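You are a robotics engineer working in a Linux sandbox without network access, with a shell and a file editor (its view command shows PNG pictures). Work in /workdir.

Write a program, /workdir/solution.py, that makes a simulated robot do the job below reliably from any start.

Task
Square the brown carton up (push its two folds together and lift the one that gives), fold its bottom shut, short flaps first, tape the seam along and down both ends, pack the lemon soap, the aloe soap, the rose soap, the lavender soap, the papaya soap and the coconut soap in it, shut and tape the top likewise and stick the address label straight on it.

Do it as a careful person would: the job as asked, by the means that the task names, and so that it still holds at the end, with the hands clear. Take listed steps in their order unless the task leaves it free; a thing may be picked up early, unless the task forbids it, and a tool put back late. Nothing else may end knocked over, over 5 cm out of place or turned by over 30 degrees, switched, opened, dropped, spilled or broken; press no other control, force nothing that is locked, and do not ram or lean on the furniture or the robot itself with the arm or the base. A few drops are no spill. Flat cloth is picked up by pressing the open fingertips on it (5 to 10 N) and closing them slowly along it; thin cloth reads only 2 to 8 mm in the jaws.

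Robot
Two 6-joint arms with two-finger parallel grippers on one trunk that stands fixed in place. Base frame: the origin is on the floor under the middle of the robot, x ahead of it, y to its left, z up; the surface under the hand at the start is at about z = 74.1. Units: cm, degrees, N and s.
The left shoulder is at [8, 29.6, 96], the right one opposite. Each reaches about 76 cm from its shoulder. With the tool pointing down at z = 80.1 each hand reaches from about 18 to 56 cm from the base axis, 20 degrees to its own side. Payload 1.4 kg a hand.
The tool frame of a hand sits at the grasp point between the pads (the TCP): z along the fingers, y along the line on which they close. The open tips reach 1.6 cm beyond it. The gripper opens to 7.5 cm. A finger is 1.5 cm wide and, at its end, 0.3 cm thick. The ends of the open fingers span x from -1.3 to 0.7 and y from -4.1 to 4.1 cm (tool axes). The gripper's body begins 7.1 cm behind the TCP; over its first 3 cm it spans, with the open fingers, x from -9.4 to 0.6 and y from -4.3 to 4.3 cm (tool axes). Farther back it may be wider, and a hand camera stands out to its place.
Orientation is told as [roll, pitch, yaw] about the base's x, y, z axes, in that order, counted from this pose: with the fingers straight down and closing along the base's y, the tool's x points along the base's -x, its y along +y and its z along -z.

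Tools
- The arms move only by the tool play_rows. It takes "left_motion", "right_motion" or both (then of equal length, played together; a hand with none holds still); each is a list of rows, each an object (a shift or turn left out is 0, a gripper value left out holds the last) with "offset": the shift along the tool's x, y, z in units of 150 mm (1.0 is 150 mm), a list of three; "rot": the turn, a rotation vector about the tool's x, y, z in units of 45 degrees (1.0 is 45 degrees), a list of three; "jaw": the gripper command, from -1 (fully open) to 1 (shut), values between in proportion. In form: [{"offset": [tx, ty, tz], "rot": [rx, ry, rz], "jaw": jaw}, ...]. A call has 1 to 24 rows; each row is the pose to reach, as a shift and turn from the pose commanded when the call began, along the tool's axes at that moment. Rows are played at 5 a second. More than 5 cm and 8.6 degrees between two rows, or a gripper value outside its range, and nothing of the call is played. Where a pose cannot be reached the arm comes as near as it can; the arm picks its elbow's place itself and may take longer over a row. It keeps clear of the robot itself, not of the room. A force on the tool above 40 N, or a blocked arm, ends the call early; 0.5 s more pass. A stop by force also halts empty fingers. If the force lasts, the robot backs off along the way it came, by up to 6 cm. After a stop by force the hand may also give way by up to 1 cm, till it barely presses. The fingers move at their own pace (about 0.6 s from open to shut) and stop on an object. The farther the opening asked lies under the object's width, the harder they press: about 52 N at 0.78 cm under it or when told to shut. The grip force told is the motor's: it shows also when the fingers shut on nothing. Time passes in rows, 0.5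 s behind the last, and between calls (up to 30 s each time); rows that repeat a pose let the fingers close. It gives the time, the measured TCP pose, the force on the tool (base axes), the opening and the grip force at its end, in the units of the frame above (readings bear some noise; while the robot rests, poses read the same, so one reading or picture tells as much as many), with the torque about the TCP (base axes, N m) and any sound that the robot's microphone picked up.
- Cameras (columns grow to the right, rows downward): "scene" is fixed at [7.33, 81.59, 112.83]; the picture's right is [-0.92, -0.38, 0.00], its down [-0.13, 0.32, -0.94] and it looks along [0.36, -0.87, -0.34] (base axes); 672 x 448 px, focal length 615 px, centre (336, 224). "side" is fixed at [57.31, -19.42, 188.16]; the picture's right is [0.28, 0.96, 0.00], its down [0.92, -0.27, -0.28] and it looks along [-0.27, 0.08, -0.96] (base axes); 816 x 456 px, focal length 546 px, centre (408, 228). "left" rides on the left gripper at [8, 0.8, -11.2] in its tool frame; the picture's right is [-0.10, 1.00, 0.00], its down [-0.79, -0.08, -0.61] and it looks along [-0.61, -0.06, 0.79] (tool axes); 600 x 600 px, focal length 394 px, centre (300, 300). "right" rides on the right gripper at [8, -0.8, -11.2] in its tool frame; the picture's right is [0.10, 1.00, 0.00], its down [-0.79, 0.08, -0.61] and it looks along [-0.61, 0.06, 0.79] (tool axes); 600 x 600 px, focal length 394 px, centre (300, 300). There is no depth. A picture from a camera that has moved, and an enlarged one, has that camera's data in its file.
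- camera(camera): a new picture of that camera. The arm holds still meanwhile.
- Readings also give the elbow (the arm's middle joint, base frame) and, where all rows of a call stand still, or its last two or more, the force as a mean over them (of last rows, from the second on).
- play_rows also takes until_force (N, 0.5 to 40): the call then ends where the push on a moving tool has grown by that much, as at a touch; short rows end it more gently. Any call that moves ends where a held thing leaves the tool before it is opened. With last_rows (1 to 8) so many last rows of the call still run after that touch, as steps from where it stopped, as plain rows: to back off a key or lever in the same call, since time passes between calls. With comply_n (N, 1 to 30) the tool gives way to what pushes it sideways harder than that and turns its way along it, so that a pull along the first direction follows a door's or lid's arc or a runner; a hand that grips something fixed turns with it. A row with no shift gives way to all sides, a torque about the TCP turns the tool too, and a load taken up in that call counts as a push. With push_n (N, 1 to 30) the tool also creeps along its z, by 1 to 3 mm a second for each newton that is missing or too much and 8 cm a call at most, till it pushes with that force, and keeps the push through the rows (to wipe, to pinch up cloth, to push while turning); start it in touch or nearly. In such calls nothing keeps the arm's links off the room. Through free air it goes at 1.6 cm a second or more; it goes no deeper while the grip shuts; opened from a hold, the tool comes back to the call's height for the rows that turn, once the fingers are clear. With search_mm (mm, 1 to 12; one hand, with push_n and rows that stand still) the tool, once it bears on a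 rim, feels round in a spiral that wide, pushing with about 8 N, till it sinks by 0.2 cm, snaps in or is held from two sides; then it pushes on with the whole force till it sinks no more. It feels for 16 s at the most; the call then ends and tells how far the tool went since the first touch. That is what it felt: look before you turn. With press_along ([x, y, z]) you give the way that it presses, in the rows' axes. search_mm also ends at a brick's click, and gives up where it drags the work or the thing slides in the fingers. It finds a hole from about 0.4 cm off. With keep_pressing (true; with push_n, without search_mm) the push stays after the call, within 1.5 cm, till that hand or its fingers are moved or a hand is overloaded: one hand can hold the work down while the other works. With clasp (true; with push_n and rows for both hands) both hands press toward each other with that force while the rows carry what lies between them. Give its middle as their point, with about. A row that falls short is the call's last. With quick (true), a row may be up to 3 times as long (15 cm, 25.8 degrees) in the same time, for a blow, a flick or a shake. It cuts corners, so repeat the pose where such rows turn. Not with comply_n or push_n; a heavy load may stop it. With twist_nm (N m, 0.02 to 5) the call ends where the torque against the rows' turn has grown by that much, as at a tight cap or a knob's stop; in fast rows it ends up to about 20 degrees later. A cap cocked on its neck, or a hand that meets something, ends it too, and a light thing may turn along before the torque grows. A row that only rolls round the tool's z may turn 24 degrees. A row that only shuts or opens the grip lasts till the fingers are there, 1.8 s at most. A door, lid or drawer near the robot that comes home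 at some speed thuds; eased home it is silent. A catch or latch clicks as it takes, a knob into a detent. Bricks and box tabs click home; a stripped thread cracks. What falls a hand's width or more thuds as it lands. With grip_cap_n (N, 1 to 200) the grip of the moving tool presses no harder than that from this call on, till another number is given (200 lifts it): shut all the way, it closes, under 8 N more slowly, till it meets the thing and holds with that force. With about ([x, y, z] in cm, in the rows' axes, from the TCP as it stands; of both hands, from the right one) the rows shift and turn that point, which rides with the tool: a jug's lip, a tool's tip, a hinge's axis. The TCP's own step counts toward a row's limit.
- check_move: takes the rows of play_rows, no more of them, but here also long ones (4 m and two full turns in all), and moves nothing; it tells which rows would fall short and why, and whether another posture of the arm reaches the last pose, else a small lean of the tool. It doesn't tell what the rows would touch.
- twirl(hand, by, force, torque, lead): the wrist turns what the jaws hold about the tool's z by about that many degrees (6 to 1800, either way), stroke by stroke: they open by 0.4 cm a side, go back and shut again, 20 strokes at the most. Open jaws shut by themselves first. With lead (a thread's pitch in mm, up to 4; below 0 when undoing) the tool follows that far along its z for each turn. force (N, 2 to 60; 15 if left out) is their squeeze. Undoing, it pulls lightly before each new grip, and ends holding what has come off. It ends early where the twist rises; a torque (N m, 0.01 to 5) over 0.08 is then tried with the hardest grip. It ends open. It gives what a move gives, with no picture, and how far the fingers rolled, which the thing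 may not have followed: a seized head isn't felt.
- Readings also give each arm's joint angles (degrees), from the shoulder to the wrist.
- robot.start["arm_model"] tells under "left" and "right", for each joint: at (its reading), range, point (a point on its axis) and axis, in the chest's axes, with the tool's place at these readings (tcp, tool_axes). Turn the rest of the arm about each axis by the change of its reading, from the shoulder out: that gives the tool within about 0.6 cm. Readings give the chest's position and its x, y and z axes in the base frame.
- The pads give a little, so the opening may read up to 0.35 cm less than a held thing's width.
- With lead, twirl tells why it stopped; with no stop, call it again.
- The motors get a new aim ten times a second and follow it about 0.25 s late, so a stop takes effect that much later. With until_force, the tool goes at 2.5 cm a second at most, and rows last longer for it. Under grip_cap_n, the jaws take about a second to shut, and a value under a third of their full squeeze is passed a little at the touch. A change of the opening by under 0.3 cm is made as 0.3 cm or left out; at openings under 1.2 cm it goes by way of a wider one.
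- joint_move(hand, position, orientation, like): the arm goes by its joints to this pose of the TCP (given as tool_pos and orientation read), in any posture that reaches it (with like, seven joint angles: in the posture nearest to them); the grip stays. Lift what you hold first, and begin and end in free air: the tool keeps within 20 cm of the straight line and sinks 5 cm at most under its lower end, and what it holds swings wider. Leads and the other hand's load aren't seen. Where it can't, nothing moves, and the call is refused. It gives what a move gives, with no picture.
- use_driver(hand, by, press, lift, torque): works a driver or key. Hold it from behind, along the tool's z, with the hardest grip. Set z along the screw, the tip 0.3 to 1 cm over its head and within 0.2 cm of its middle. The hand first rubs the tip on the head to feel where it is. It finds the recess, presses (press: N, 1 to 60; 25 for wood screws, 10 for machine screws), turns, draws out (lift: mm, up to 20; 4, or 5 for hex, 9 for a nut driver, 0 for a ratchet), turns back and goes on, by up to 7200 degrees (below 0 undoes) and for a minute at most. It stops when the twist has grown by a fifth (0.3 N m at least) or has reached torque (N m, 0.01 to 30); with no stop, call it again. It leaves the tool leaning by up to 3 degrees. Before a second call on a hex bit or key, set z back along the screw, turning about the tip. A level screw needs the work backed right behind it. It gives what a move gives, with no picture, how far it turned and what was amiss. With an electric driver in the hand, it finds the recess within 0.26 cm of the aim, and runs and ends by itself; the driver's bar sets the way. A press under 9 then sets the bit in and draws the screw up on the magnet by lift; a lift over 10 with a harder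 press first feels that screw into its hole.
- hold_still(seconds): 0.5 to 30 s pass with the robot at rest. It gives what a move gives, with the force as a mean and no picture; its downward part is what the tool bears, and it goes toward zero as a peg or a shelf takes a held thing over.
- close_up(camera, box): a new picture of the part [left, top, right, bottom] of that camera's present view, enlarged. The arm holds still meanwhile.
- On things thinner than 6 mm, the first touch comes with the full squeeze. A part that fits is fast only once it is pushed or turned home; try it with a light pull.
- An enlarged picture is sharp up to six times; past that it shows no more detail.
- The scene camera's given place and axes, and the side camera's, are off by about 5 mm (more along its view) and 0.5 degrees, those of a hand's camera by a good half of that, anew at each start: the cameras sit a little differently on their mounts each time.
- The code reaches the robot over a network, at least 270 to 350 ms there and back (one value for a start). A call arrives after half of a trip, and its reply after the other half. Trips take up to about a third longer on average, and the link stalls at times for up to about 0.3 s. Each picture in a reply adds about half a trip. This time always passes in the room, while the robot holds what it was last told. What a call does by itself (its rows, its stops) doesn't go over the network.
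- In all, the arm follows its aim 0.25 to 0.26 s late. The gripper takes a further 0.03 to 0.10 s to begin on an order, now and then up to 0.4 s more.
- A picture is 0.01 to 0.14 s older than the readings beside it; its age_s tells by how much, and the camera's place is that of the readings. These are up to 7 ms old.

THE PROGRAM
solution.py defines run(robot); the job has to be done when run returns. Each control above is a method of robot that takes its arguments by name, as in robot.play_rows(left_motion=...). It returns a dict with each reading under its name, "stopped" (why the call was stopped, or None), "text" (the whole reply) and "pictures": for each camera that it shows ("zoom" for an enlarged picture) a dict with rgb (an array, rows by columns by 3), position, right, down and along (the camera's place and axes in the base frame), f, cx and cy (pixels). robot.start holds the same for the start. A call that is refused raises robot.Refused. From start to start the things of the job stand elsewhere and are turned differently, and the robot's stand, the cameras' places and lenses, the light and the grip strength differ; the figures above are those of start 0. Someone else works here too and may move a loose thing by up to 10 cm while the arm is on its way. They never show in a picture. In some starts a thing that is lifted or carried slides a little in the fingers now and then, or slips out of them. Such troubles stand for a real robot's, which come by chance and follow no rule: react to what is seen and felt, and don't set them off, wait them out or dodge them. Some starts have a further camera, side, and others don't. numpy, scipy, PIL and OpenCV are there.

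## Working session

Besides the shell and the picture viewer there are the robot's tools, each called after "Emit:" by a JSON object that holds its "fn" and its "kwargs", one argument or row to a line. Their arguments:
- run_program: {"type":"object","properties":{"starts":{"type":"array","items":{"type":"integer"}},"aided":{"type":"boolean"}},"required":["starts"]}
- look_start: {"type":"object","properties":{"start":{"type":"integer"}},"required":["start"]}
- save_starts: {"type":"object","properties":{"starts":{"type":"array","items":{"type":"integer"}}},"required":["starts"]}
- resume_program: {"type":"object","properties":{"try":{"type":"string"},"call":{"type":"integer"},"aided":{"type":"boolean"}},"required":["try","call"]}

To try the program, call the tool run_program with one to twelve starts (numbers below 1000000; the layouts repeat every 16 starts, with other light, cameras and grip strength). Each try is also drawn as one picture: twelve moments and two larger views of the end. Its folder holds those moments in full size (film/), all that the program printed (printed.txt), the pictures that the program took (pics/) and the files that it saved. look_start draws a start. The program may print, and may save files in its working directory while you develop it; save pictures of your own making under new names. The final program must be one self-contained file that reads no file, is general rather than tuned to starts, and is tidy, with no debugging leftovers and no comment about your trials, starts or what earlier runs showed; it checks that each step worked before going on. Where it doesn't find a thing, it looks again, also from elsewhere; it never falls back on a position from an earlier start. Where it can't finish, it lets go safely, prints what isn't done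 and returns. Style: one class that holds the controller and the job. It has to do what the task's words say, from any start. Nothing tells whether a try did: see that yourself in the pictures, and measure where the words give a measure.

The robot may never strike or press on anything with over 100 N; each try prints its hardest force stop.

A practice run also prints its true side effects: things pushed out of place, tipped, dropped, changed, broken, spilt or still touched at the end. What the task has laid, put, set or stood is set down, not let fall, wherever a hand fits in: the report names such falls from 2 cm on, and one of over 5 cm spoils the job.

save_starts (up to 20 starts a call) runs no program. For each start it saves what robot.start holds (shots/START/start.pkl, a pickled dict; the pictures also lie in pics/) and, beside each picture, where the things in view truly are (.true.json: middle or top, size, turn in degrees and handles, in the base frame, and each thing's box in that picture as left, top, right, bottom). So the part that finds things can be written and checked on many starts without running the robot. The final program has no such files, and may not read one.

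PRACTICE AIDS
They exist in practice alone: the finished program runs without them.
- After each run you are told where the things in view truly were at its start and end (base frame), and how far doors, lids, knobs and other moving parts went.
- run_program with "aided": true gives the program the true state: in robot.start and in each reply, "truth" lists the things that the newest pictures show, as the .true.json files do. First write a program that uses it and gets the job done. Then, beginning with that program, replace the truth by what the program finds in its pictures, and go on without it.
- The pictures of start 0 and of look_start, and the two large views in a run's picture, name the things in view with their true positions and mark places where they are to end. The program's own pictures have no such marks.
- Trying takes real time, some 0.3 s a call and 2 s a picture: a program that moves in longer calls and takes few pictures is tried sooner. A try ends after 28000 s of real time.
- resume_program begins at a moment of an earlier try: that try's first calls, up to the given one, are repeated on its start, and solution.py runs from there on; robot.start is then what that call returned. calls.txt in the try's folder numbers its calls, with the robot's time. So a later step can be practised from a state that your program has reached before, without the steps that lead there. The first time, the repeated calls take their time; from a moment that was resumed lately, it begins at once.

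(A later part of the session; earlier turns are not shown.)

```bash
cd /workdir && cat src/a_geometry.py src/b_arm.py src/c_things.py src/e_control.py
```

```text
"""Squares a carton up, tapes its bottom, packs six soaps, tapes its top and labels it.

Units are cm, degrees and N. Poses are 4 x 4 matrices in the base frame. The geometry
functions also take stacks of values, so that many candidate motions are rated at once.
"""
import re
from collections import Counter
from functools import cached_property
from itertools import combinations
from types import SimpleNamespace

import cv2
import numpy as np
from scipy.optimize import least_squares
from scipy.spatial.transform import Rotation

X, Y, Z = np.eye(3)
RANDOM = np.random.default_rng(0)


# Geometry

def vec(*values):
    return np.stack(np.broadcast_arrays(*values), -1).astype(float)


def norm(vectors):
    return np.linalg.norm(vectors, axis=-1)


def unit(vectors):
    return vectors / np.maximum(norm(vectors), 1e-12)[..., None]


def sind(angle):
    return np.sin(np.radians(angle))


def cosd(angle):
    return np.cos(np.radians(angle))


def atan2d(y, x):
    return np.degrees(np.arctan2(y, x))


def wrap(angle, period=360.0):
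    return (angle + period / 2) % period - period / 2


def mix(a, b, share):
    return a + (b - a) * np.clip(share, 0, 1)


def from_rotvec(degrees):
    degrees = np.asarray(degrees, float)
    return Rotation.from_rotvec(np.radians(degrees).reshape(-1, 3)).as_matrix().reshape(degrees.shape + (3,))


def rotvec(matrix):
    turns = Rotation.from_matrix(matrix[..., :3, :3].reshape(-1, 3, 3)).as_rotvec()
    return np.degrees(turns).reshape(matrix.shape[:-2] + (3,))


def pose(position=(0, 0, 0), axes=np.eye(3)):
    position = np.asarray(position, float)
    matrix = np.zeros(np.broadcast_shapes(position.shape[:-1], axes.shape[:-2]) + (4, 4))
    matrix[..., :3, :3], matrix[..., :3, 3], matrix[..., 3, 3] = axes[..., :3, :3], position, 1
    return matrix


def shift(x=0, y=0, z=0):
    return pose(vec(x, y, z))


def turn(x=0, y=0, z=0):
    """A turn by this rotation vector."""
    return pose(axes=from_rotvec(vec(x, y, z)))


def level(x, y, z, yaw):
    return shift(x, y, z) @ turn(z=yaw)


def place(matrix):
    return matrix[..., :3, 3]


def heading(matrix, axis=0):
    return atan2d(matrix[..., 1, axis], matrix[..., 0, axis])


def inverse(matrix):
    return np.linalg.inv(matrix)


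def apply(matrix, points):
    return (matrix[..., :3, :3] @ np.asarray(points, float)[..., None])[..., 0] + place(matrix)


def blend(a, b, share):
    axes = a[:3, :3] @ from_rotvec(share * rotvec(inverse(a) @ b))
    return pose(place(a) + share * (place(b) - place(a)), axes)


def apart(a, b):
    """Distance and angle between two poses."""
    return norm(place(a) - place(b)), norm(rotvec(inverse(a) @ b))


def in_rows(ways, step, bend):
    """Divides equally long lists of poses alike, into rows of at most so many cm and degrees. Drops the first pose."""
    counts = np.max([np.divide(apart(way[:-1], way[1:]), [[step], [bend]]) for way in ways.values()], (0, 1)).astype(int) + 1
    return {name: np.array([blend(way[leg], way[leg + 1], (row + 1) / count) for leg, count in enumerate(counts) for row in range(count)])
            for name, way in ways.items()}


def block(frame, xs, ys, zs):
    """A cuboid between these bounds of a frame, as its middle's pose and its half sizes."""
    bounds = np.array([xs, ys, zs], float)
    return frame @ pose(bounds.mean(1)), np.ptp(bounds, axis=1) / 2


def block_gaps(points, blocks):
    """Signed distance of each point of some point sets from the nearest block."""
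    points = np.swapaxes(points, -1, -2).astype(np.float32)
    gaps = np.full(points.shape[:-2] + points.shape[-1:], 99, np.float32)
    for middle, half in blocks:
        back = inverse(middle).astype(np.float32)
        over = np.abs(back[..., :3, :3] @ points + back[..., :3, 3:]) - half[:, None].astype(np.float32)
        gaps = np.minimum(gaps, np.sqrt((np.maximum(over, 0) ** 2).sum(-2)) + np.minimum(over.max(-2), 0))
    return gaps


def search(cost, bounds, count=160, rounds=7):
    """Cross-entropy search. The cost takes one column of values for each pair of bounds."""
    low, high = np.array(bounds, float).T
    trials = RANDOM.uniform(low, high, (2 * count, len(low)))
    trials[0] = (low + high) / 2
    for _ in range(rounds):
        costs = cost(*trials.T[:, :, None])
        elite = trials[np.argsort(costs)[:count // 10]]
        spread = elite.std(0) + (high - low) / 100
        trials = np.clip(RANDOM.normal(elite[RANDOM.integers(4, size=count)], 0.7 * spread), low, high)
        trials[:4] = elite[:4]
    return elite[0], costs.min()
# The arms

SIDE = {"left": 1.0, "right": -1.0}
OTHER = {"left": "right", "right": "left"}
DOWNWARD = turn(y=180)
JOINT_RANGE = np.array([[-148, 173], [-88, 118], [2, 175], [-88, 88], [2, 178], [-118, 118]], float)
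JOINT_STIFFNESS = vec(80, 80, 80, 10, 10, 10)
UPPER_ARM, FOREARM, FOREARM_BEND, WRIST_LINK = 26.4, 25.22, 13.76, 7.4
KNUCKLE = vec(-4.4, 0, -16.63)
TIP = vec(-0.3, 0, 1.6)
WIDE_OPEN = 7.5
NO_LOAD = SimpleNamespace(name=None, width=0, balls=np.zeros((0, 4)), weight=0, centre=TIP)
FINGER_BALLS = np.array([
    [0.1, 0.2, 1.1, 0.5], [-1, 0.2, 1.1, 0.5], [0, 0.4, -0.5, 0.6], [-2.2, 0.4, -0.5, 0.6],
    [-0.2, 0.7, -2.1, 0.8], [-3.3, 0.7, -2.1, 0.8], [-0.4, 0.9, -3.8, 1], [-2.8, 0.9, -3.8, 1],
    [-5.1, 0.9, -3.8, 1], [-0.7, 1.2, -5.8, 1.3], [-4.2, 1.2, -5.8, 1.3], [-7.8, 1.2, -5.8, 1.3]])
PALM_BALLS = np.array(
    [[x, y, -8.8, 2.1] for x in (-1.1, -4.4, -7.7) for y in (-2.6, 2.6)]
    + [[-1.1, 0, -8.8, 2], [-7.7, 0, -10, 2.3], [-4.4, 0, -12.5, 3.2], [-4.4, 0, -16.6, 3.4]]
    + [[x, 0, -12.8, 0.9] for x in (1, 2.7, 4.4, 6.1)] + [[8.9, 0, -12.3, 2]])
LINK_RADII = (4.2, 4.5, 4.2, 4.2, 5.7, 6.6, 6.9, 7.2, 7.5, 3.8)
SURVEY_POSTURES = np.array([
    [25, 15, 85, 65, 45, 100], [60, -30, 100, 70, 85, 90], [25, -5, 120, 65, 110, 100], [45, -35, 125, 40, 105, 20],
    [20, -35, 120, 70, 90, 0], [-15, 15, 120, 70, 40, -10], [-45, -5, 115, 75, 60, -95], [40, 20, 105, 65, 130, -75],
    [70, -35, 110, 70, 130, -90], [65, -15, 85, 70, 120, -95], [10, -5, 105, 75, 135, -95], [-15, 5, 95, 65, 120, -90],
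    [-5, -25, 110, 70, 125, -90]], float)


def arm_joints(hand, tool):
    """Joint angles for a tool pose, and the degrees left to the nearest stop."""
    side = SIDE[hand]
    x, y, z = np.moveaxis(apply(tool, KNUCKLE) - vec(6, 30 * side, 96), -1, 0)
    local = turn(z=-atan2d(y, x)) @ tool @ DOWNWARD
    pitch = atan2d(local[..., 0, 2], local[..., 2, 2])
    roll = -np.degrees(np.arcsin(np.clip(local[..., 1, 2], -1, 1)))
    spin = atan2d(local[..., 1, 0], local[..., 1, 1])
    out, up = np.hypot(x, y) - 2 + WRIST_LINK * sind(pitch), z + WRIST_LINK * cosd(pitch)
    stretch = (out**2 + up**2 - UPPER_ARM**2 - FOREARM**2) / (2 * UPPER_ARM * FOREARM)
    bend = np.degrees(np.arccos(np.clip(stretch, -1, 0.98)))
    q2 = atan2d(out, up) - atan2d(FOREARM * sind(bend), UPPER_ARM + FOREARM * cosd(bend))
    q3 = bend + FOREARM_BEND
    joints = vec(-side * atan2d(y, x), q2, q3, wrap(pitch + 180 - q2 - q3), 90 + side * roll, side * spin)
    return joints, np.minimum(joint_margin(joints), (0.925 - stretch) * 90)


def outward(hand, point):
    return atan2d(point[1] - 30 * SIDE[hand], point[0] - 6)


def joint_margin(joints):
    return np.minimum(joints - JOINT_RANGE[:, 0], JOINT_RANGE[:, 1] - joints).min(-1)


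def arm_chain(hand, joints):
    """The tool pose, and points along the upper arm, the forearm and the wrist."""
    side = SIDE[hand]
    q1, q2, q3, q4, q5, q6 = np.moveaxis(joints, -1, 0)

    def along(angle):
        return vec(sind(angle) * cosd(q1), -side * sind(angle) * sind(q1), cosd(angle))

    shoulder = vec(6, 30 * side, 96) + 2 * along(90)
    wrist = shoulder + UPPER_ARM * along(q2) + FOREARM * along(q2 + q3 - FOREARM_BEND)
    knuckle = wrist + WRIST_LINK * along(q2 + q3 + q4)
    axes = turn(z=-side * q1) @ turn(y=q2 + q3 + q4 - 180) @ turn(x=side * (q5 - 90)) @ turn(z=side * q6)
    links = [shoulder + length * along(q2) for length in (14, 20)]
    links += [wrist - length * along(q2 + q3 - FOREARM_BEND / 2) for length in (0, 4, 8, 12, 16, 20, 24)]
    links.append(knuckle + 6 * along(q2 + q3 + q4 - 90))
    return pose(knuckle, axes @ DOWNWARD) @ pose(-KNUCKLE), np.stack(links, -2)


def arm_balls(hand, joints, opening, load):
    """Centres and radii of balls that cover an arm, with their distances from the fingertips."""
    tool, links = arm_chain(hand, joints)
    finger = FINGER_BALLS + vec(0, opening / 2, 0, 0)
    balls = np.r_[finger, finger * vec(1, -1, 1, 1), PALM_BALLS, load]
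    centres = balls[:, :3] @ np.swapaxes(tool[..., :3, :3], -1, -2) + place(tool)[..., None, :]
    return (np.concatenate([centres, links], -2), np.r_[balls[:, 3], LINK_RADII],
            np.r_[np.abs(balls[:, 2] - TIP[2]), [20] * len(LINK_RADII)])


def pressing(hand, tool, force, point=TIP):
    """The command under which the soft arm, held at this pose, exerts a force at a point of the tool."""
    joints = arm_joints(hand, tool)[0]
    here = apply(arm_chain(hand, joints)[0], point)
    nudged = apply(arm_chain(hand, joints[..., None, :] + 0.01 * np.eye(6))[0], point)
    levers = (nudged - here[..., None, :]) / 100 / np.radians(0.01)
    torques = (levers * np.asarray(force, float)[..., None, :]).sum(-1)
    return arm_chain(hand, joints + np.degrees(torques / JOINT_STIFFNESS))[0]


def fingertip(point, lean_x, lean_y, yaw):
    """The tool pose with the fingertips at a point, pointing down and leaning toward +x and +y."""
    return pose(point, turn(lean_y, -lean_x) @ turn(z=yaw) @ DOWNWARD) @ pose(-TIP)


# The errors of a camera are 18 numbers: shift and turn of its mount, then, if it rides on an arm,
# the offsets of the six joints, and shift and turn of the arm's foot.

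ERROR_SIZES = np.r_[0.15, 0.15, 0.5, 0.2, 0.2, 0.2, 0.3, 0.3, 0.3, 2.5, 2.5, 2.5, 0.8, 0.5, 0.4, 0.3, 0.8, 0.3]
JOINT_PLAY = vec(0.16, 0.07, 0.07, 0.1, 0.1, 0.1)
JOINT_SAG = vec(0, 0.25, 0.25, 1.1, 1.9, 0) / 30


def nudge(values):
    return pose(values[..., :3], from_rotvec(values[..., 3:6]))


def arm_errors(hand, joints, errors):
    """By how much the joints truly stand off their readings, and how the whole arm is displaced."""
    heights = apply(arm_chain(hand, joints[..., None, :] + 0.01 * np.eye(7, 6))[0], (-3, 0, -10))[..., 2]
    levers = (heights[..., :6] - heights[..., 6:]) / np.radians(0.01)
    foot = shift(6, 30 * SIDE[hand], 96)
    return errors[..., 6:12] - JOINT_SAG * levers, foot @ nudge(errors[..., 12:]) @ inverse(foot)


def true_tool(hand, tool, errors):
    """Where a tool truly is that the robot reads at this pose."""
    joints = arm_joints(hand, tool)[0]
    offsets, displaced = arm_errors(hand, joints, errors)
    return displaced @ arm_chain(hand, joints + offsets)[0]


def told_tool(hand, tool, errors):
    """What to command, short of the joints' stops, so that a tool truly gets to this pose."""
    offsets, displaced = arm_errors(hand, arm_joints(hand, tool)[0], errors)
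    joints = arm_joints(hand, inverse(displaced) @ tool)[0] - offsets
    return arm_chain(hand, np.clip(joints, JOINT_RANGE[:, 0] + 1, JOINT_RANGE[:, 1] - 1))[0]
# The things. The carton's frame lies in its middle: x along the long walls, z toward the top.

LENGTH, WIDTH, HALF_HEIGHT, FLAP, BOARD = 22.0, 16.0, 5.1, 8.0, 0.36
FRONT, LEFT, BACK, RIGHT = range(4)
LONG, SHORT = (BACK, FRONT), (RIGHT, LEFT)
BOTTOM, TOP = range(2)
ROBOT_BLOCKS = [block(pose(), (-10, 15.3), (-42, 42), (0, 85.3)), block(pose(), (-2.5, 0.5), (-2, 2), (85, 200)),
                *(block(shift(6, y), (-5, 5), (-5, 5), (85, 100)) for y in (-30, 30))]


def wall_frame(wall, shear=90):
    """A frame in the middle of a wall's inner face: x along it, y into the carton."""
    x, y, yaw = ((WIDTH / 2 * cosd(shear), -WIDTH / 2 * sind(shear), 0), (LENGTH / 2, 0, 180 - shear))[wall % 2]
    return turn(z=180 * (wall // 2)) @ shift(x, y) @ turn(z=yaw)


def flap_frame(wall, end, angle, shear=90):
    """A frame on a flap's crease: x along it, y toward the flap's inner side, z to its free edge."""
    crease = HALF_HEIGHT - BOARD * (wall % 2)
    return wall_frame(wall, shear) @ turn(y=180 * (end == BOTTOM)) @ shift(z=crease) @ turn(x=-angle)


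def half_span(wall):
    return (LENGTH, WIDTH)[wall % 2] / 2


def pinch(along, lean, flip):
    """A tool pose on a flap's free edge, in the flap's frame."""
    return shift(along, -BOARD / 2, FLAP - 2) @ turn(y=180 + lean) @ turn(z=180 * (flip > 0))


def lying(ground, shear):
    """The carton's pose when its front wall lies on a frame's origin, with the top flaps toward that frame's x."""
    return ground @ pose((0, 0, BOARD), np.c_[Y, Z, X]) @ inverse(wall_frame(FRONT, shear))


def carton_blocks(carton, shear, flaps):
    """The walls by their number, and the flaps by end and wall."""
    blocks = {}
    for wall in range(4):
        half = half_span(wall)
        blocks[wall] = block(carton @ wall_frame(wall, shear), (-half, half), (-BOARD, 0), (-HALF_HEIGHT, HALF_HEIGHT))
        for end in (BOTTOM, TOP):
            frame = carton @ flap_frame(wall, end, flaps[end][wall], shear)
            blocks[end, wall] = block(frame, (BOARD - half, half - BOARD), (-BOARD, 0), (0, FLAP))
    return blocks


# The gun's frame lies in its handle: x toward the roller, z up as it lies on its side.

ROLL, ROLLER, ROLLER_RADIUS, HANDLE_WIDTH, GUN_WEIGHT = vec(12.5, 2.5, 0), vec(23.3, -3.25, 0), 1.25, 2.2, 4.3
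GUN_BALLS = np.array([[*ROLL + 3 * vec(cosd(angle), sind(angle), 0), 3] for angle in range(0, 360, 60)]
                     + [[-4.5, 0, 0, 1.8], [5, 0, 0, 1.8], [19, -1.5, 0, 2.5], [22.8, -2.6, -1.5, 1.4], [22.8, -2.6, 1.5, 1.4]])


def gun_grasp(lean):
    return shift(2.2, 0, -0.3) @ turn(y=180 - lean)


TAPING_GRASP = gun_grasp(6) @ turn(z=180)

# The roller's track: its place along the seam and above it, the handle's slope, and its force along and up.

END = LENGTH / 2 + BOARD + ROLLER_RADIUS
ONSET = [(-END - 2, -5, 110, 0, 0), (-END, -5, 110, 2, 0), (-END, -5, 110, 7, 0), (-END, -2.5, 110, 7, 1)]
OVER_THE_EDGE = [(-END + 0.4, -1, 102, 3, 2), (-END + 0.5, 1, 96, 1, 2), (-END + 2.3, 1.3, 90, 1, 0.5)]
ONTO_THE_SEAM = [(-END + 3, 1.25, 84, 0.5, -6), (-END + 5.2, 1.25, 74, 0.5, -6), (-END + 8, 1.25, 65, 0.5, -6)]
ALONG_THE_SEAM = [(0, 1.25, 55, 1, -6), (5, 1.25, 47, 1.5, -6), (END - 2.5, 1.25, 42, 1, -6), (END - 1.2, 1.25, 40, 1, -3)]
PAST_THE_EDGE = [(END + 0.6, 0.3, 40, 0.5, -0.5), (END + 0.5, -1.5, 40, 0, -1)]
DOWN_THE_END = [(END, -1.8, 40, -7, -1), (END, -4.1, 40, -7, -2)]
CUTS = [(END + 0.7, -3.5, 60, -force, 0) for force in (7, 10, 13, 16, 20)]
LIFT_OFF = [(END + 3, -4, 62, 0, 0), (END + 3, 7, 70, 0, 0)]


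def gun_shape(gun):
    """The handle, the core of the roll and the roller."""
    return [block(gun, (-6, 6.8), (-1.1, 1.1), (-1.6, 1.6)), block(gun @ pose(ROLL), (-3.8, 3.8), (-3.8, 3.8), (-2.4, 2.4)),
            block(gun @ pose(ROLLER), (-1, 1), (-1, 1), (-2.6, 2.6))]


def gun_blocks(gun):
    return [block(gun, (-6, 7), (-1.1, 1.1), (-3, 1.6)), block(gun, (7, 24.5), (-4.5, 8), (-3, 3))]
< truncated lines 357-384 >
...f leaflet_shape(foot):
    return [block(foot @ turn(y=-60), (0, 30.1), (-21, 21), (-0.2, 0))]


def table_shape(edge):
    return [block(edge, (0, 60), (-48, 48), (-2, 0))]


def feeder_blocks(label):
    return [block(label, (-3.5, 8.6), (-5.9, 5.9), (-8.6, 0)), *label_shape(label)]


BULK = {"gun": gun_blocks, "label": feeder_blocks, "table edge": lambda edge: []}
class Packer:
    """The controller and the job."""

    def __init__(self, robot):
        self.robot, self.troubles = robot, (RuntimeError, robot.Refused)
        self.fixed = {name: picture for name, picture in robot.start["pictures"].items() if name not in SIDE}
        self.errors = {camera: np.zeros(18) for camera in (*SIDE, *self.fixed)}
        self.reading, self.at, self.force, self.width = {}, {}, {}, {}
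        self.read(robot.start)
        self.command, self.aim, self.astray = dict(self.reading), dict(self.at), set(SIDE)
        self.mount = {hand: inverse(self.reading[hand]) @ told_frame(robot.start["pictures"][hand]) for hand in SIDE}
        self.opening = {hand: WIDE_OPEN for hand in SIDE}
        self.load = {hand: NO_LOAD for hand in SIDE}
        self.heard, self.table = "", 74.5
        self.carton, self.doubts, self.shear, self.flaps = None, [], 2.0, np.zeros((2, 4))
        self.found, self.furniture = {}, {}
        self.taped, self.packed, self.labelled = [], [], False
        self.tries, self.upset = Counter(), False

    # Talking to the robot. Readings and commands are as the motors have them; "at" and "aim" are the true poses.

    def call(self, name, **arguments):
        reply = getattr(self.robot, name)(**arguments)
        self.read(reply)
        self.heard += " ".join(re.findall("heard:.*", reply["text"]))
        return reply

    def read(self, reply):
        for hand in SIDE:
            if hand + "_tool_pos" in reply:
                axes = Rotation.from_euler("xyz", reply[hand + "_orientation"], degrees=True).as_matrix()
                self.reading[hand] = pose(reply[hand + "_tool_pos"], axes) @ DOWNWARD
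                self.at[hand] = true_tool(hand, self.reading[hand], self.errors[hand])
                self.force[hand] = np.array(reply.get(hand + "_mean force", reply[hand + "_ft_force"]))
                self.width[hand] = reply[hand + "_gripper_width"]

    def play(self, paths):
        """Plays one pose a row for each hand. Goes on where a row falls just a little short."""
        commands = {}
        for hand, path in paths.items():
            if arm_joints(hand, np.array(path))[1].min() < -10:
                raise RuntimeError(f"the {hand} arm can't reach that far")
            bearing = pressing(hand, np.array(path), self.load[hand].weight * Z, self.load[hand].centre)
            commands[hand] = np.r_[[self.command[hand]], told_tool(hand, bearing, self.errors[hand])]
        commands, lacking = in_rows(commands, 4.8, 8.3), 0.0
        while any(map(len, commands.values())):
            motions = {}
            for hand, rows in commands.items():
                steps = inverse(self.command[hand]) @ rows[:24]
                jaw = 1 - 2 * self.opening[hand] / WIDE_OPEN
                motions[hand + "_motion"] = [{"offset": offset.tolist(), "rot": rot.tolist(), "jaw": float(jaw)}
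                                             for offset, rot in zip(place(steps) / 15, rotvec(steps) / 45)]
            reply, played = self.call("play_rows", **motions), 24
            for row, distance, angle in re.findall(r"row (\d+):[^)]*?short by ([\d.]+) cm and ([\d.]+)", reply["text"]):
                played, lacking = int(row), lacking + float(distance) + float(angle) / 4
                self.astray.update(paths)
            for hand, rows in commands.items():
                self.command[hand], commands[hand] = self.reading[hand] if reply["stopped"] else rows[:played][-1], rows[played:]
            if reply["stopped"] or lacking > 2:
                self.astray.update(paths)
                raise RuntimeError(reply["stopped"] or "a pose is out of reach")
        self.aim.update({hand: path[-1] for hand, path in paths.items()})
        if any(self.lost(hand) for hand in paths):
            raise RuntimeError("a thing has slipped out of the fingers")

    def move(self, ways, step=2.5, bend=6.0, rest=0):
        """Goes in straight lines through the poses given for each hand, by so many cm and degrees a row."""
        paths = in_rows({hand: np.r_[[self.aim[hand]], np.reshape(way, (-1, 4, 4))] for hand, way in ways.items()}, step, bend)
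        self.play({hand: [*path] + [path[-1]] * rest for hand, path in paths.items()})

    def settle(self, goals, within=0.25, most=3.0, tries=3):
        """Makes up for the arms' softness: aims beyond the goals, by so many cm at most, till the hands are there."""
        for _ in range(tries):
            aims = {}
            for hand, goal in goals.items():
                distance, angle = apart(goal, self.at[hand])
                if distance > within or angle > 6 * within:
                    wanted, got, aimed = arm_joints(hand, np.array([goal, self.at[hand], self.aim[hand]]))[0]
                    beyond = arm_chain(hand, aimed + wanted - got)[0]
                    aims[hand] = blend(goal, beyond, min(1.0, most / max(apart(goal, beyond)[0], 0.01)))
            if aims:
                self.move(aims, step=1.0)

    def steer(self, ways, aims=None, step=1.5, within=0.35, most=2.0):
        """Goes exactly through poses, settling at each. Aims, if given, allow for the forces that are expected there."""
        aims, slack = aims or ways, dict.fromkeys(ways, pose())
        for index in range(min(map(len, ways.values()))):
            self.move({hand: slack[hand] @ way[index] for hand, way in aims.items()}, step=step)
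            self.settle({hand: way[index] for hand, way in ways.items()}, within, most, 2)
            if any(apart(way[index], self.at[hand])[0] > within + most / 2 for hand, way in ways.items()):
                raise RuntimeError("something holds the hand up")
            slack = {hand: blend(way[index], self.aim[hand], 0.7) @ inverse(way[index]) for hand, way in aims.items()}

    def anchor(self, hand):
        """Rows count from the commanded pose. This sets it anew, in free air, once it is in doubt."""
        if hand in self.astray:
            tool = self.reading[hand]
            angles = Rotation.from_matrix((tool @ DOWNWARD)[:3, :3]).as_euler("xyz", degrees=True)
            try:
                self.call("joint_move", hand=hand, position=place(tool).tolist(), orientation=angles.tolist())
            except self.robot.Refused:
                return
            self.command[hand], self.aim[hand] = tool, self.at[hand]
            self.astray.remove(hand)

    def grip(self, hand, opening):
        self.opening[hand] = opening
        self.play({hand: [self.aim[hand]] * 5})
        return self.width[hand]

    def holds(self, hand, width):
        return width - min(0.9, 0.7 * width) < self.width[hand] < width + 0.6

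    def lost(self, hand):
        return self.width[hand] < self.load[hand].width - 0.9

    def resisted(self, hand, direction):
        """About how hard the fingertips push that way, as the arm's bending shows."""
        give = apply(pressing(hand, self.at[hand], direction), TIP) - apply(self.at[hand], TIP)
        return (apply(self.aim[hand], TIP) - apply(self.at[hand], TIP)) @ give / (give @ give)

    def wait(self, seconds):
        self.call("hold_still", seconds=seconds)

    # Carrying

    def take_up(self, hand, name, grasp, balls, weight):
        """Notes that a hand now carries a thing, which these balls cover. The grasp is the tool's pose in the thing's frame."""
        centres = apply(inverse(grasp), balls[:, :3])
        self.load[hand] = SimpleNamespace(name=name, grasp=grasp, width=self.width[hand], balls=np.c_[centres, balls[:, 3]],
                                          weight=weight, centre=np.average(centres, 0, balls[:, 3]**3))

    def lifted(self, hand, tool):
        """Poses over these, and a little nearer where the arm is stretched."""
        out = (place(tool) - vec(6, 30 * SIDE[hand], 0)) * vec(1, 1, 0)
        return pose(7.5 * Z - np.interp(norm(out), (45, 55), (0, 2))[..., None] * unit(out)) @ tool

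    def pick_up(self, hand, name, grasp, width, balls, weight):
        self.travel(hand, self.lifted(hand, self.frame(name) @ grasp), np.clip(width + 2, 5.5, WIDE_OPEN))
        self.check_thing(name, hand)
        tool = self.frame(name) @ grasp
        self.steer({hand: shift(z=vec(3, 1.2)) @ tool})
        self.move({hand: shift(z=place(tool)[2] - place(self.at[hand])[2]) @ self.aim[hand]}, step=0.6)
        self.grip(hand, 0)
        if not self.holds(hand, width):
            raise RuntimeError(f"the fingers missed the {name}")
        self.take_up(hand, name, grasp, balls, weight)
        del self.furniture[name]
        self.move({hand: shift(z=2.5) @ tool}, step=1.0)

    def set_down(self, hand, frame):
        """Lowers what a hand carries from close above to its place, lets go and withdraws."""
        load = self.load[hand]
        tool = frame @ load.grasp
        self.move({hand: shift(z=2.5) @ tool}, bend=5)
        self.settle({hand: shift(z=2.5) @ tool}, tries=1)
        self.move({hand: shift(z=-2.7) @ self.aim[hand]}, step=0.7)
        self.load[hand] = NO_LOAD
        self.note(load.name, (*place(frame), heading(frame), *self.found[load.name][4:]))
        self.move({hand: tool}, rest=1)
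        self.grip(hand, np.clip(load.width + 2, 5.5, WIDE_OPEN))
        self.move({hand: self.lifted(hand, tool)})
        self.check_thing(load.name, hand, 99)

    def carry_to(self, hand, frame):
        self.travel(hand, shift(z=4) @ self.lifted(hand, frame @ self.load[hand].grasp))
        self.set_down(hand, frame)

    # Keeping clear

    def room(self, *but):
        """The blocks of all that stands about, besides the carton and the table."""
        return ROBOT_BLOCKS + [part for name, parts in self.furniture.items() if name not in but for part in parts]

    def panels(self, *but):
        return [part for carton in (self.carton, *self.doubts) if carton is not None
                for name, part in carton_blocks(carton, self.shear, self.flaps).items() if name not in but]

    def top(self):
        return block(pose(), (0, 150), (-150, 150), (self.table - 30, self.table))

    def rest(self, hand):
        """Where a hand is out of the way."""
        return fingertip((30, 32 * SIDE[hand], 100), 20, 0, 0)

    def balls(self, hand, tool=None):
        joints = arm_joints(hand, self.at[hand] if tool is None else tool)[0]
        return arm_balls(hand, joints, self.opening[hand], self.load[hand].balls)

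    def risk(self, hand, tools, blocks, touched=(), other=None, clear=2.0):
        """How near each of some ways comes to joint stops, to blocks and to the other arm.

        The fingertips may meet the touched blocks. The other hand stays, unless its way is given.
        """
        margin = arm_joints(hand, tools)[1]
        centres, radii, depths = self.balls(hand, tools)
        gaps = block_gaps(centres, blocks) - radii
        hit = np.clip(0.2 - gaps.min(-1), 0, 0.5)
        lack = np.maximum(clear - gaps, np.minimum(clear, depths / 3 - 1.2) + radii - block_gaps(centres, touched))
        theirs, their_radii, _ = self.balls(OTHER[hand], other)
        squares = ((centres**2).sum(-1)[..., None] + (theirs**2).sum(-1)[..., None, :]
                   - 2 * centres @ np.swapaxes(theirs, -1, -2))
        between = (np.sqrt(np.abs(squares).astype(np.float32)) - their_radii.astype(np.float32)).min(-1)
        lack = np.maximum(np.maximum(lack, clear + 1 + radii - between), 0)
        short = np.maximum(12 - margin, 0)
        return (lack.max(-1)**2 + (lack**2).sum(-1) / 8 + 15 * hit + (short / 5)**2 + 50 * (margin < 2)).sum(-1)

    def travel(self, hand, goal, opening=None):
        """Takes a hand through free air to a pose, round whatever is in the way."""
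        blocks = self.room() + self.panels() + [self.top()]
        self.opening[hand] = self.opening[hand] if opening is None else opening
        self.anchor(hand)
        start, end = arm_joints(hand, np.array([self.aim[hand], goal]))[0]

        def way(detour, count):
            share = np.linspace(0, 1, count)[:, None]
            joints = (mix(start, end, share) + np.sin(np.pi * share) * vec(*detour[:6])
                      + np.sin(2 * np.pi * share) * vec(*detour[6:]))
            low, high = np.minimum(start, end), np.maximum(start, end)
            limits = np.minimum(JOINT_RANGE[:, 0] + [4, 4, 30, 4, 8, 4], low), np.maximum(JOINT_RANGE[:, 1] - 8, high)
            return arm_chain(hand, np.clip(joints, *limits))[0]

        def cost(*detour):
            tools = way(detour, 22)
            length = norm(np.diff(place(tools), axis=-2)).sum(-1)
            return self.risk(hand, tools[:, 1:-1], blocks, clear=3) * (length + 10) / 50 + norm(vec(*detour))[:, 0] / 15

        detour = np.zeros(12)
        if cost(*detour[:, None, None])[0] > 1.5:
            detour = search(cost, [(-size, size) for size in (30, 40, 40, 45, 30, 30, 15, 20, 20, 20, 15, 15)], 80, 9)[0]
        tools = way(detour, 300)
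        length, angle = apart(tools[:-1], tools[1:])
        rows = np.cumsum(np.maximum(length / 3.6, angle / 7.2))
        ends = np.searchsorted(rows, np.linspace(0, rows[-1], int(rows[-1]) + 2)[1:-1])
        self.play({hand: [*tools[ends + 1], goal]})

    def withdraw(self, hand):
        """Takes a hand a little up and back, off whatever it touches."""
        def tool(x, y, z, back):
            return shift(x, y, z) @ self.at[hand] @ shift(z=-back)

        def cost(*values):
            return self.risk(hand, tool(*values), self.room() + self.panels()) + (norm(vec(*values)[:, 0] - (0, 0, 3, 5)) / 2)**2

        self.move({hand: tool(*search(cost, [(-3, 3), (-3, 3), (0, 6), (0, 8)], 60, 4)[0])}, step=1.5)

    def plan_touch(self, hand, points, force, other):
        """A stance of the shut hand, as its pose with the tips at the origin, in which both tips can press down on these points."""
        self.opening[hand] = 0
        points = np.reshape(points, (-1, 3))

        def stance(lean_x, lean_y, yaw):
            return fingertip((0, 0, 0), lean_x, lean_y, outward(hand, points[0]) + yaw)

        def cost(*values):
            lopsided = stance(*values)[:, 0, 2, 1] / sind(20)
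            tools = pose(points) @ stance(*values)
            strained = np.maximum(8 - arm_joints(hand, pressing(hand, tools, force))[1].min(-1), 0)
            return (self.risk(hand, tools, self.room(), self.panels(), other) + (strained / 2)**2
                    + lopsided**2 + ((vec(*values)[:, 0] / vec(35, 35, 120))**2).sum(-1))

        values, risk = search(cost, [(-42, 42), (-42, 42), (-110, 110)], 240)
        self.log('touch', hand, values, round(risk, 1))
        return stance(*values)
```

```bash
cd /workdir && cat src/m_job.py && cat dev/exp_full.py dev/wrapper.py dev/hook.py dryall.sh final.py
```

```text
    # The job

    def stands_at(self, spot, within=4):
        return np.dot(apart(self.carton, self.rolled(0, spot, 2)[-1]), (1, 0.3)) < within

    def gun_lies_at(self, spot):
        return np.dot(apart(self.frame("gun"), spot), (1, 0.15)) < 3

    def tried(self, step, again=0):
        """How often a step has been tried at this stage of the job."""
        key = step.__name__, len(self.taped), len(self.packed)
        self.tries[key] += again
        return self.tries[key]

    def next_step(self):
        """What is to be done next, as things were last seen and felt: a method and its arguments."""
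        loose = [name for name in SOAPS if name not in self.packed]
        if self.upset:
            return self.recover,
        if not self.taped and self.lies():
            return self.open_tube if self.shear < 35 else self.stand_up,
        if not self.taped and self.flaps.max() < 45 and abs(self.shear - 90) > 2 + 2 * self.tried(self.square_walls):
            return self.square_walls,
        if not self.taped:
            return self.next_to_shut(BOTTOM)
        if self.upper() == BOTTOM:
            return self.roll_over, 90 * self.stands_at(self.rolling_spot, 7)
        if loose:
            return (self.pack, loose[0]) if self.stands_at(self.packing_spot) else (self.drag, self.packing_spot)
        if TOP not in self.taped:
            return self.next_to_shut(TOP)
        if not self.gun_lies_at(self.gun_home):
            return self.shift_gun, self.gun_home
        return None if self.labelled else (self.stick_label,)

    def next_to_shut(self, end):
        short, long = self.flaps[end, SHORT], self.flaps[end, LONG]
        if not self.stands_at(self.station):
            return self.drag, self.station
        if long.max() < 22 and end == TOP:
            return self.tuck_top,
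        if long.max() < 22 and short.min() < 18:
            return self.start_flap, "right", SHORT[int(short[0] >= 18)]
        if long.max() < 22 and short.min() < 86 - 3 * self.tried(self.crease):
            return self.crease, SHORT, 158, 15
        if long.min() < 22:
            return self.start_flap, "left", LONG[int(long[0] >= 22)]
        if long.min() < 45 - 2 * self.tried(self.crease):
            return self.crease, LONG, 90, 8
        if not self.gun_lies_at(self.gun_ready):
            return self.shift_gun, self.gun_ready
        return self.tape, end

    def free_hand(self, hand):
        """Takes a hand off what it touches, and puts back what it carries."""
        load, self.aim[hand] = self.load[hand], self.at[hand]
        if self.lost(hand):
            frame = self.at[hand] @ inverse(load.grasp)
            self.found[load.name][[0, 1, 3]] = *place(frame)[:2], heading(frame)
            self.load[hand] = load = NO_LOAD
        if load is NO_LOAD and self.opening[hand] < self.width[hand] - 0.1:
            self.grip(hand, min(self.width[hand] + 3, WIDE_OPEN))
        self.withdraw(hand)
        if load.name in ("gun", *SOAPS):
            self.carry_to(hand, self.frame(load.name))

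    def recover(self):
        """Frees the hands after a mishap, and looks for what they have lost."""
        for hand in ("right", "left"):
            self.free_hand(hand)
        for name in self.found.keys() - self.furniture.keys() - set(self.packed):
            self.seek(name, [], self.found[name], (18, 18, 3, 180, 0.1)[:len(self.found[name])])
            if (np.abs(apply(inverse(self.carton), self.found[name][:3])) < (LENGTH / 2, WIDTH / 2, HALF_HEIGHT)).all():
                self.packed.append(name)
                del self.furniture[name]

    def attempt(self, step, *arguments):
        """Takes a step and looks at what has come of it."""
        self.log('STEP', step.__name__, *[a for a in arguments if np.size(a) < 3])
        if self.tried(step, 1) > 8:
            raise RuntimeError(f"{step.__name__} keeps failing")
        try:
            step(*arguments)
            self.look_at_carton()
            self.upset = False
        except self.troubles as trouble:
            print(f"{step.__name__}: {trouble}")
            self.log('TROUBLE', trouble)
            self.upset = True

    def work(self):
        while step := self.next_step():
            self.attempt(*step)

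    def run(self):
        try:
            self.find_things(self.survey())
            self.choose_station()
            self.plan_gun()
            self.work()
        except self.troubles as trouble:
            parts = {"the bottom": BOTTOM in self.taped, **{f"the {name} soap": name in self.packed for name in SOAPS},
                     "the top": TOP in self.taped, "the label": self.labelled}
            print(f"Stopped: {trouble}. Not done: {', '.join(part for part, done in parts.items() if not done)}.")
        for hand in ("right", "left"):
            try:
                if self.upset:
                    self.free_hand(hand)
                self.travel(hand, self.rest(hand))
            except self.troubles as trouble:
                print(f"The {hand} hand isn't back at rest: {trouble}.")


def run(robot):
    Packer(robot).run()
from hook import *
def run(robot):
    s=Dev(robot)
    if s.dry: s.begin(); s.plan_gun(); s.work()
    else: s.run()
import sys; sys.path.insert(0,'/workdir/dev'); sys.dont_write_bytecode=True
def run(robot):
    import exp, shutil, traceback
    shutil.copy('/workdir/dev/exp.py','exp_copy.py')
    exp.run(robot)
"""dev subclass: logging, truth, resume"""
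import os, sys, pickle, time, re, types
exec(open('/workdir/build.py').read())
from sol import *
import sol
np.set_printoptions(precision=1, suppress=True, linewidth=200, legacy='1.25')
WN=['front','left','back','right']
class Dev(Packer):
    def __init__(s, robot, resume=None):
        s.n=0; s.truth={}; s.fresh={}; s.logf=open('log.txt','w'); s.dry=getattr(robot,'start').get('dry',False); s.cpu=time.process_time()
        for d in ('st','im'): os.makedirs(d,exist_ok=True)
        if resume:
            s.robot=robot; s.__dict__.update(pickle.load(open(f'/workdir/runs/{resume[0]}/st/{resume[1]}.pkl','rb'))); s.n=resume[1]
            s.fixed=pickle.load(open(f'/workdir/runs/{resume[0]}/st/fixed.pkl','rb'))
            if not s.dry: s.read(robot.start)
            s.troubles=(RuntimeError,robot.Refused)
            s.load={h:NO_LOAD if isinstance(l,tuple) or l.name is None else l for h,l in s.load.items()}
            for k,v in dict(doubts=[],taped=[],packed=[],labelled=False,tries=Counter(),upset=False).items(): s.__dict__.setdefault(k,v)
        else: super().__init__(robot)
        pickle.dump(s.fixed,open('st/fixed.pkl','wb'))
        s.cams={c:{k:(v if k!='rgb' else v.shape) for k,v in p.items()} for c,p in s.fixed.items()}
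    def log(s,*a):
        print(*([f'#{s.n}'] if str(a[0]) in('STEP','TROUBLE') else []),*a,file=sys.stdout if s.dry else s.logf,flush=True)
    def read(s,r):
        super().read(r)
        if r.get('truth'):
            new={t['name']:t for t in r['truth']}
            if r.get('pictures'): s.fresh={**s.fresh,**new} if getattr(s,'looked',0) else new; s.truth.update(new)
        s.looked=bool(r.get('pictures'))
    def save(s):
        pickle.dump({k:v for k,v in s.__dict__.items() if k not in('robot','logf','dry','cpu','last','log','fixed','troubles')},open(f'st/{s.n}.pkl','wb'))
    def where(s):
        f=sys._getframe(2); o=[]
        while f and len(o)<2:
            if f.f_code.co_name not in('call','play','played','move','<module>','<listcomp>','<dictcomp>'): o.append(f'{f.f_code.co_name}')
            f=f.f_back
        return '<'.join(o)
    def call(s,name,**kw):
        s.save(); r=super().call(name,**kw); s.n+=1; s.last=r
        if name not in('play_rows','camera','close_up'): s.log(f'#{s.n}',name,s.extra(r))
        return r
    def extra(s,r):
        return ' '.join(l for l in r['text'].split('\n') if not l.startswith(('left_','right_','chest','clock','left joints','right joints','stops so')))[:150]
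    def play(s,paths,**kw):
        for h,p in paths.items():
            q,m=arm_joints(h,np.array(p))
            if m.min()<2: s.log('  !! margin',h,round(m.min(),1),q[m.argmin()])
        s.heard0=s.heard
        B=[arm_balls(h,arm_joints(h,np.array(paths.get(h,[s.aim[h]])))[0],s.opening[h],np.zeros((0,4))) for h in SIDE]
        G=(norm(B[0][0][:,:,None]-B[1][0][:,None])-B[0][1][:,None]-B[1][1]).min()
        if G<1: s.log('  !! gap','arms',round(G,1))
        try: super().play(paths)
        finally: s.played(paths)
    def played(s,paths):
        r=getattr(s,'last',dict(text=''))
        if s.dry: s.at=dict(s.aim); s.reading=dict(s.command); s.width=dict(s.opening)
        o=f"#{s.n} t{r.get('clock',0):.0f} {s.where()}"
        for h in paths:
            o+=f" |{h[0].upper()} {place(s.at[h])}"+(f" q{arm_joints(h,s.at[h])[0].round()}" if s.dry else f" e{place(s.at[h])-place(s.aim[h])} F{s.force[h].round().astype(int)} w{s.width[h]:.1f}")
        s.log(re.sub(r'\[ +','[',re.sub(r' +',' ',o)),re.sub('heard:.*','',s.extra(r)),s.heard[len(s.heard0):].replace('heard:',';')); s.save()
    def true_carton(s,guess=None):
        """(pose, shear, flaps) fitted to the newest truth"""
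        T=s.fresh; flaps=s.flaps.copy(); shear=s.shear; P={}
        for n,t in T.items():
            w=n.split()
            if n=='brown carton': P[FRONT]=t['centre']
            elif n.endswith(' wall'): P[WN.index(w[2])]=t['centre']; shear=180-t['now'] if w[2]=='back' else t['now']
            elif n.endswith(' flap'): k=(int(w[3]=='top'),WN.index(w[2])); P[k]=t['centre']; flaps[k]=t['now']
        M=carton_blocks(pose(),shear,flaps)
        if len(P)<3: return s.carton,shear,flaps
        a=np.array([place(M[k][0]) for k in P]); b=np.array(list(P.values()))
        R=Rotation.align_vectors(b-b.mean(0),a-a.mean(0))[0].as_matrix()
        return pose(b.mean(0)-R@a.mean(0),R),shear,flaps
    def describe(s,C,shear,flaps,known=None):
        f=lambda e:' '.join(f'{flaps[e][w]:.0f}' if known is None or f"brown carton {WN[w]} {('bottom','top')[e]} flap" in known else '?' for w in range(4))
        return f"C{place(C)} u{heading(C):.0f} z{C[2,:3]*57.3} sh{shear:.0f} bot[{f(0)}] top[{f(1)}]"
    def keep(s,p,cam,tag):
        name=f'im/{s.n:03d}_{cam}_{tag}'
        cv2.imwrite(name+'.png',p['rgb'][:,:,::-1])
        pickle.dump(dict(cam={k:v for k,v in p.items() if k!='rgb' and np.size(v)<100},truth=s.fresh,at=dict(s.at),width=dict(s.width),carton=s.true_carton() if s.fresh else None),open(name+'.pkl','wb'))
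    def shot(s,cam,at=None,radius=20,tag='',take=False):
        if s.dry: s.n+=1; return
        if cam=='side' and cam not in s.cams: cam='scene'
        if cam in SIDE or radius is None: p=s.call('camera',camera=cam)['pictures'][cam]
        else:
            at=place(s.carton)+3*Z if at is None else at
            c=s.cams[cam]; d=np.asarray(at)-c['position']; z=d@c['along']
            u=c['cx']+c['f']*(d@c['right'])/z; v=c['cy']+c['f']*(d@c['down'])/z
            H,W=c['rgb'][:2]; h=min(c['f']*radius/z,H/2); w=h*W/H
            u=np.clip(u,w,W-w); v=np.clip(v,h,H-h)
            p=s.call('close_up',camera=cam,box=[int(u-w),int(v-h),int(u+w),int(v+h)])['pictures']['zoom']
        s.keep(p,cam,tag)
        if s.fresh:
            st=s.true_carton(); g=s.fresh.get('red tape gun')
            if take: s.carton,s.shear,s.flaps=st
            s.log(f'#{s.n} shot {cam} {tag}:',s.describe(*st,s.fresh) if st[0] is not None else '',f"G{g['centre']} y{g['yaw']} t{g['tilt']}" if g and g['tilt']>1 else '',*[f"{n}{t['centre']}{t.get('size','')}" for n,t in s.fresh.items() if 'tape' in n and 'gun' not in n])
        s.save(); return p
    def true_gun(s):
        g=s.truth['red tape gun']
        if s.load['right'].name!='gun': return pose(g['handles'][0],turn(z=g['yaw']))
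        G=s.at['right']@inverse(s.load['right'].grasp)
        if s.dry: return G
        G=pose(g['handles'][0],G)
        def res(w):
            T=G@turn(*w)
            return np.r_[(apply(T,(9.3,1.8,0))-g['centre'])/.05,(np.degrees(np.arccos(T[2,2]))-g['tilt'])/.3,wrap(heading(T)-g['yaw'])*norm(T[:2,0])/.3,w/10]
        return G@turn(*least_squares(res,np.zeros(3)).x)
    gauge=np.zeros(3); lean_on_truth=False
    def pack_views(s,views,tag):
        out=[]
        for v in views:
            out.append(SimpleNamespace(**{**v.__dict__,'maps':{},'rgb':cv2.imencode('.png',v.rgb)[1],'free':cv2.imencode('.png',np.minimum(v.free,255).astype(np.uint8))[1]}))
        return out
    def see(s,camera,*a,**k):
        if s.dry: return None
        v=super().see(camera,*a,**k); s.save(); v.n=s.n; return v
    def true_thing(s,name):
        t=s.truth.get({'gun':'red tape gun','label':'address label'}.get(name,name+' soap'))
        if t is None: return None
        if name=='gun': return np.r_[t['handles'][0]+s.gauge+vec(.45,.15,0)@turn(z=t['yaw'])[:3,:3].T,t['yaw']]
        return np.r_[t['centre']+s.gauge+Z*(t['size'][2]/2 if name in SOAPS else -.15),t['yaw']+90]
    def sought(s,name,values,quality,views):
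        t=s.true_thing(name)
        s.log(f'#{s.n} SEEK',name,values,f'q{quality:.2f}','' if t is None else f'err{values[:3]-t[:3]} {wrap(values[3]-t[3],180):.1f}')
        if len(views)<12: pickle.dump(dict(views=s.pack_views(views,name),name=name,values=values,true=t),open(f'st/seek{s.n}.pkl','wb'))
    def seek(s,name,views,guess,spans):
        if s.dry: return s.note(name,guess)
        return super().seek(name,views,guess,spans)
    def fit_carton(s,views,spans):
        if s.dry: s.doubts=[]; return True
        s._before=(s.carton,s.shear,s.flaps.copy(),spans,s.upper() if spans[5] else None)
        ok=super().fit_carton(views,spans)
        return ok or bool(s.truth and s.lean_on_truth)
    def fitted(s,views,quality):
        st=None; o=''
        if s.truth:
            fresh=s.fresh
            if 'leaflet' not in s.found: s.fresh=s.truth
            st=s.true_carton(); s.fresh=fresh
            if 'leaflet' not in s.found: s.gauge=place(s.carton)-place(st[0]); s.log('gauge',s.gauge)
            st=(pose(s.gauge)@st[0],*st[1:]); d,a=apart(st[0],s.carton); end=s._before[4]
            df=np.zeros(0) if end is None else (s.flaps-st[2])[end]
            o=f'err{place(s.carton)-place(st[0])} {a:.1f} sh{s.shear-st[1]:.0f} f{df.round()}'
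            if d>1.2 or a>5 or abs(s.shear-st[1])>6 or (abs(df)>15).any():
                o+=' BAD'
                if s.lean_on_truth: s.carton,s.shear,s.flaps=st
        s.log(f'#{s.n} FIT q{quality:.2f}',s.describe(s.carton,s.shear,s.flaps),o)
        pickle.dump(dict(views=s.pack_views(views,''),before=s._before,after=(s.carton,s.shear,s.flaps),true=st),open(f'st/fit{s.n}.pkl','wb')); s.save()
    def begin(s):
        """survey + finding; in dry runs the stored result"""
        if s.dry:
            s.__dict__.update(pickle.load(open(f"/workdir/tmp/found{s.robot.start['number']}.pkl",'rb')))
            for h in SIDE: s.reading[h]=s.command[h]=s.at[h]=s.aim[h]=s.rest(h)
        else: s.find_things(s.survey())
        s.choose_station(); s.log('station',place(s.station)[:2],round(heading(s.station)),place(s.packing_spot)[:2]); s.save()
    def why(s,hand,tools,other=None,panels=None):
        c,r,_=s.balls(hand,tools); c2,r2,_=s.balls(OTHER[hand],other); q,m=arm_joints(hand,tools)
        g={n:(block_gaps(c,b)-r).min() for n,b in {**s.furniture,'robot':ROBOT_BLOCKS,'table':[s.top()]}.items()}
        g['arms']=(norm(c[...,:,None,:]-c2[...,None,:,:])-r[:,None]-r2).min(); g['carton']=(block_gaps(c,panels or s.panels())-r).min()
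        return f"m{m.min():.0f}@{m.argmin()}{q[m.argmin()].round()} "+' '.join(f'{n} {v:.1f}' for n,v in g.items() if v<2)
    def resisted(s,*a): return 9 if s.dry else super().resisted(*a)
    def lost(s,*a): return not s.dry and super().lost(*a)
    def check_roller(s,*a): return s.dry or super().check_roller(*a)
    def holds(s,*a): return s.dry or super().holds(*a)
    def gun_log(s,track):
        if s.dry: s.heard='rip snap'; return
        if not s.truth: return
        S=s.seam(); log=s.log; s.log=lambda *a:0; s.shot('scene',apply(S,(track[-1][0],0,0)),12,'tape'); del s.log
        st=s.true_carton(); old=s.carton; s.carton=st[0]; T=s.seam(); s.carton=old
        g=inverse(T)@s.true_gun()@shift(.45,.15)
        s.log(f'#{s.n} GUN',vec(*track[-1]),'roller',apply(g,ROLLER),'believed',apply(inverse(S)@s.at['right']@inverse(s.load['right'].grasp),ROLLER),'slope',round(atan2d(-g[2,0],-g[0,0])),'axis',g[[0,2],2]*57,'carton moved',place(T)+s.gauge-place(S),round(heading(T)-heading(S)))
#!/bin/bash
# dryall.sh PATTERN : dry run of all layouts; matching log lines joined per layout
export OMP_NUM_THREADS=1; cd /workdir; python3 build.py
DRY=a python3 dev/dry.py ${A:-0 1 2 3 4 5 6 7} > tmp/dry_a.txt 2>&1 &
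DRY=b python3 dev/dry.py ${B:-8 9 10 11 12 13 14 15} > tmp/dry_b.txt 2>&1; wait
python3 dsum.py "$1"
"""final.py [OUT] : dev/sol.py without the dev lines"""
import re, sys
exec(open('/workdir/build.py').read())
lines=[l for l in open('/workdir/dev/sol.py') if not re.match(r"\s*self\.(log|shot|sought|fitted|gun_log)\(",l)]
open(sys.argv[1] if len(sys.argv)>1 else '/workdir/solution.py','w').write(''.join(lines))
```

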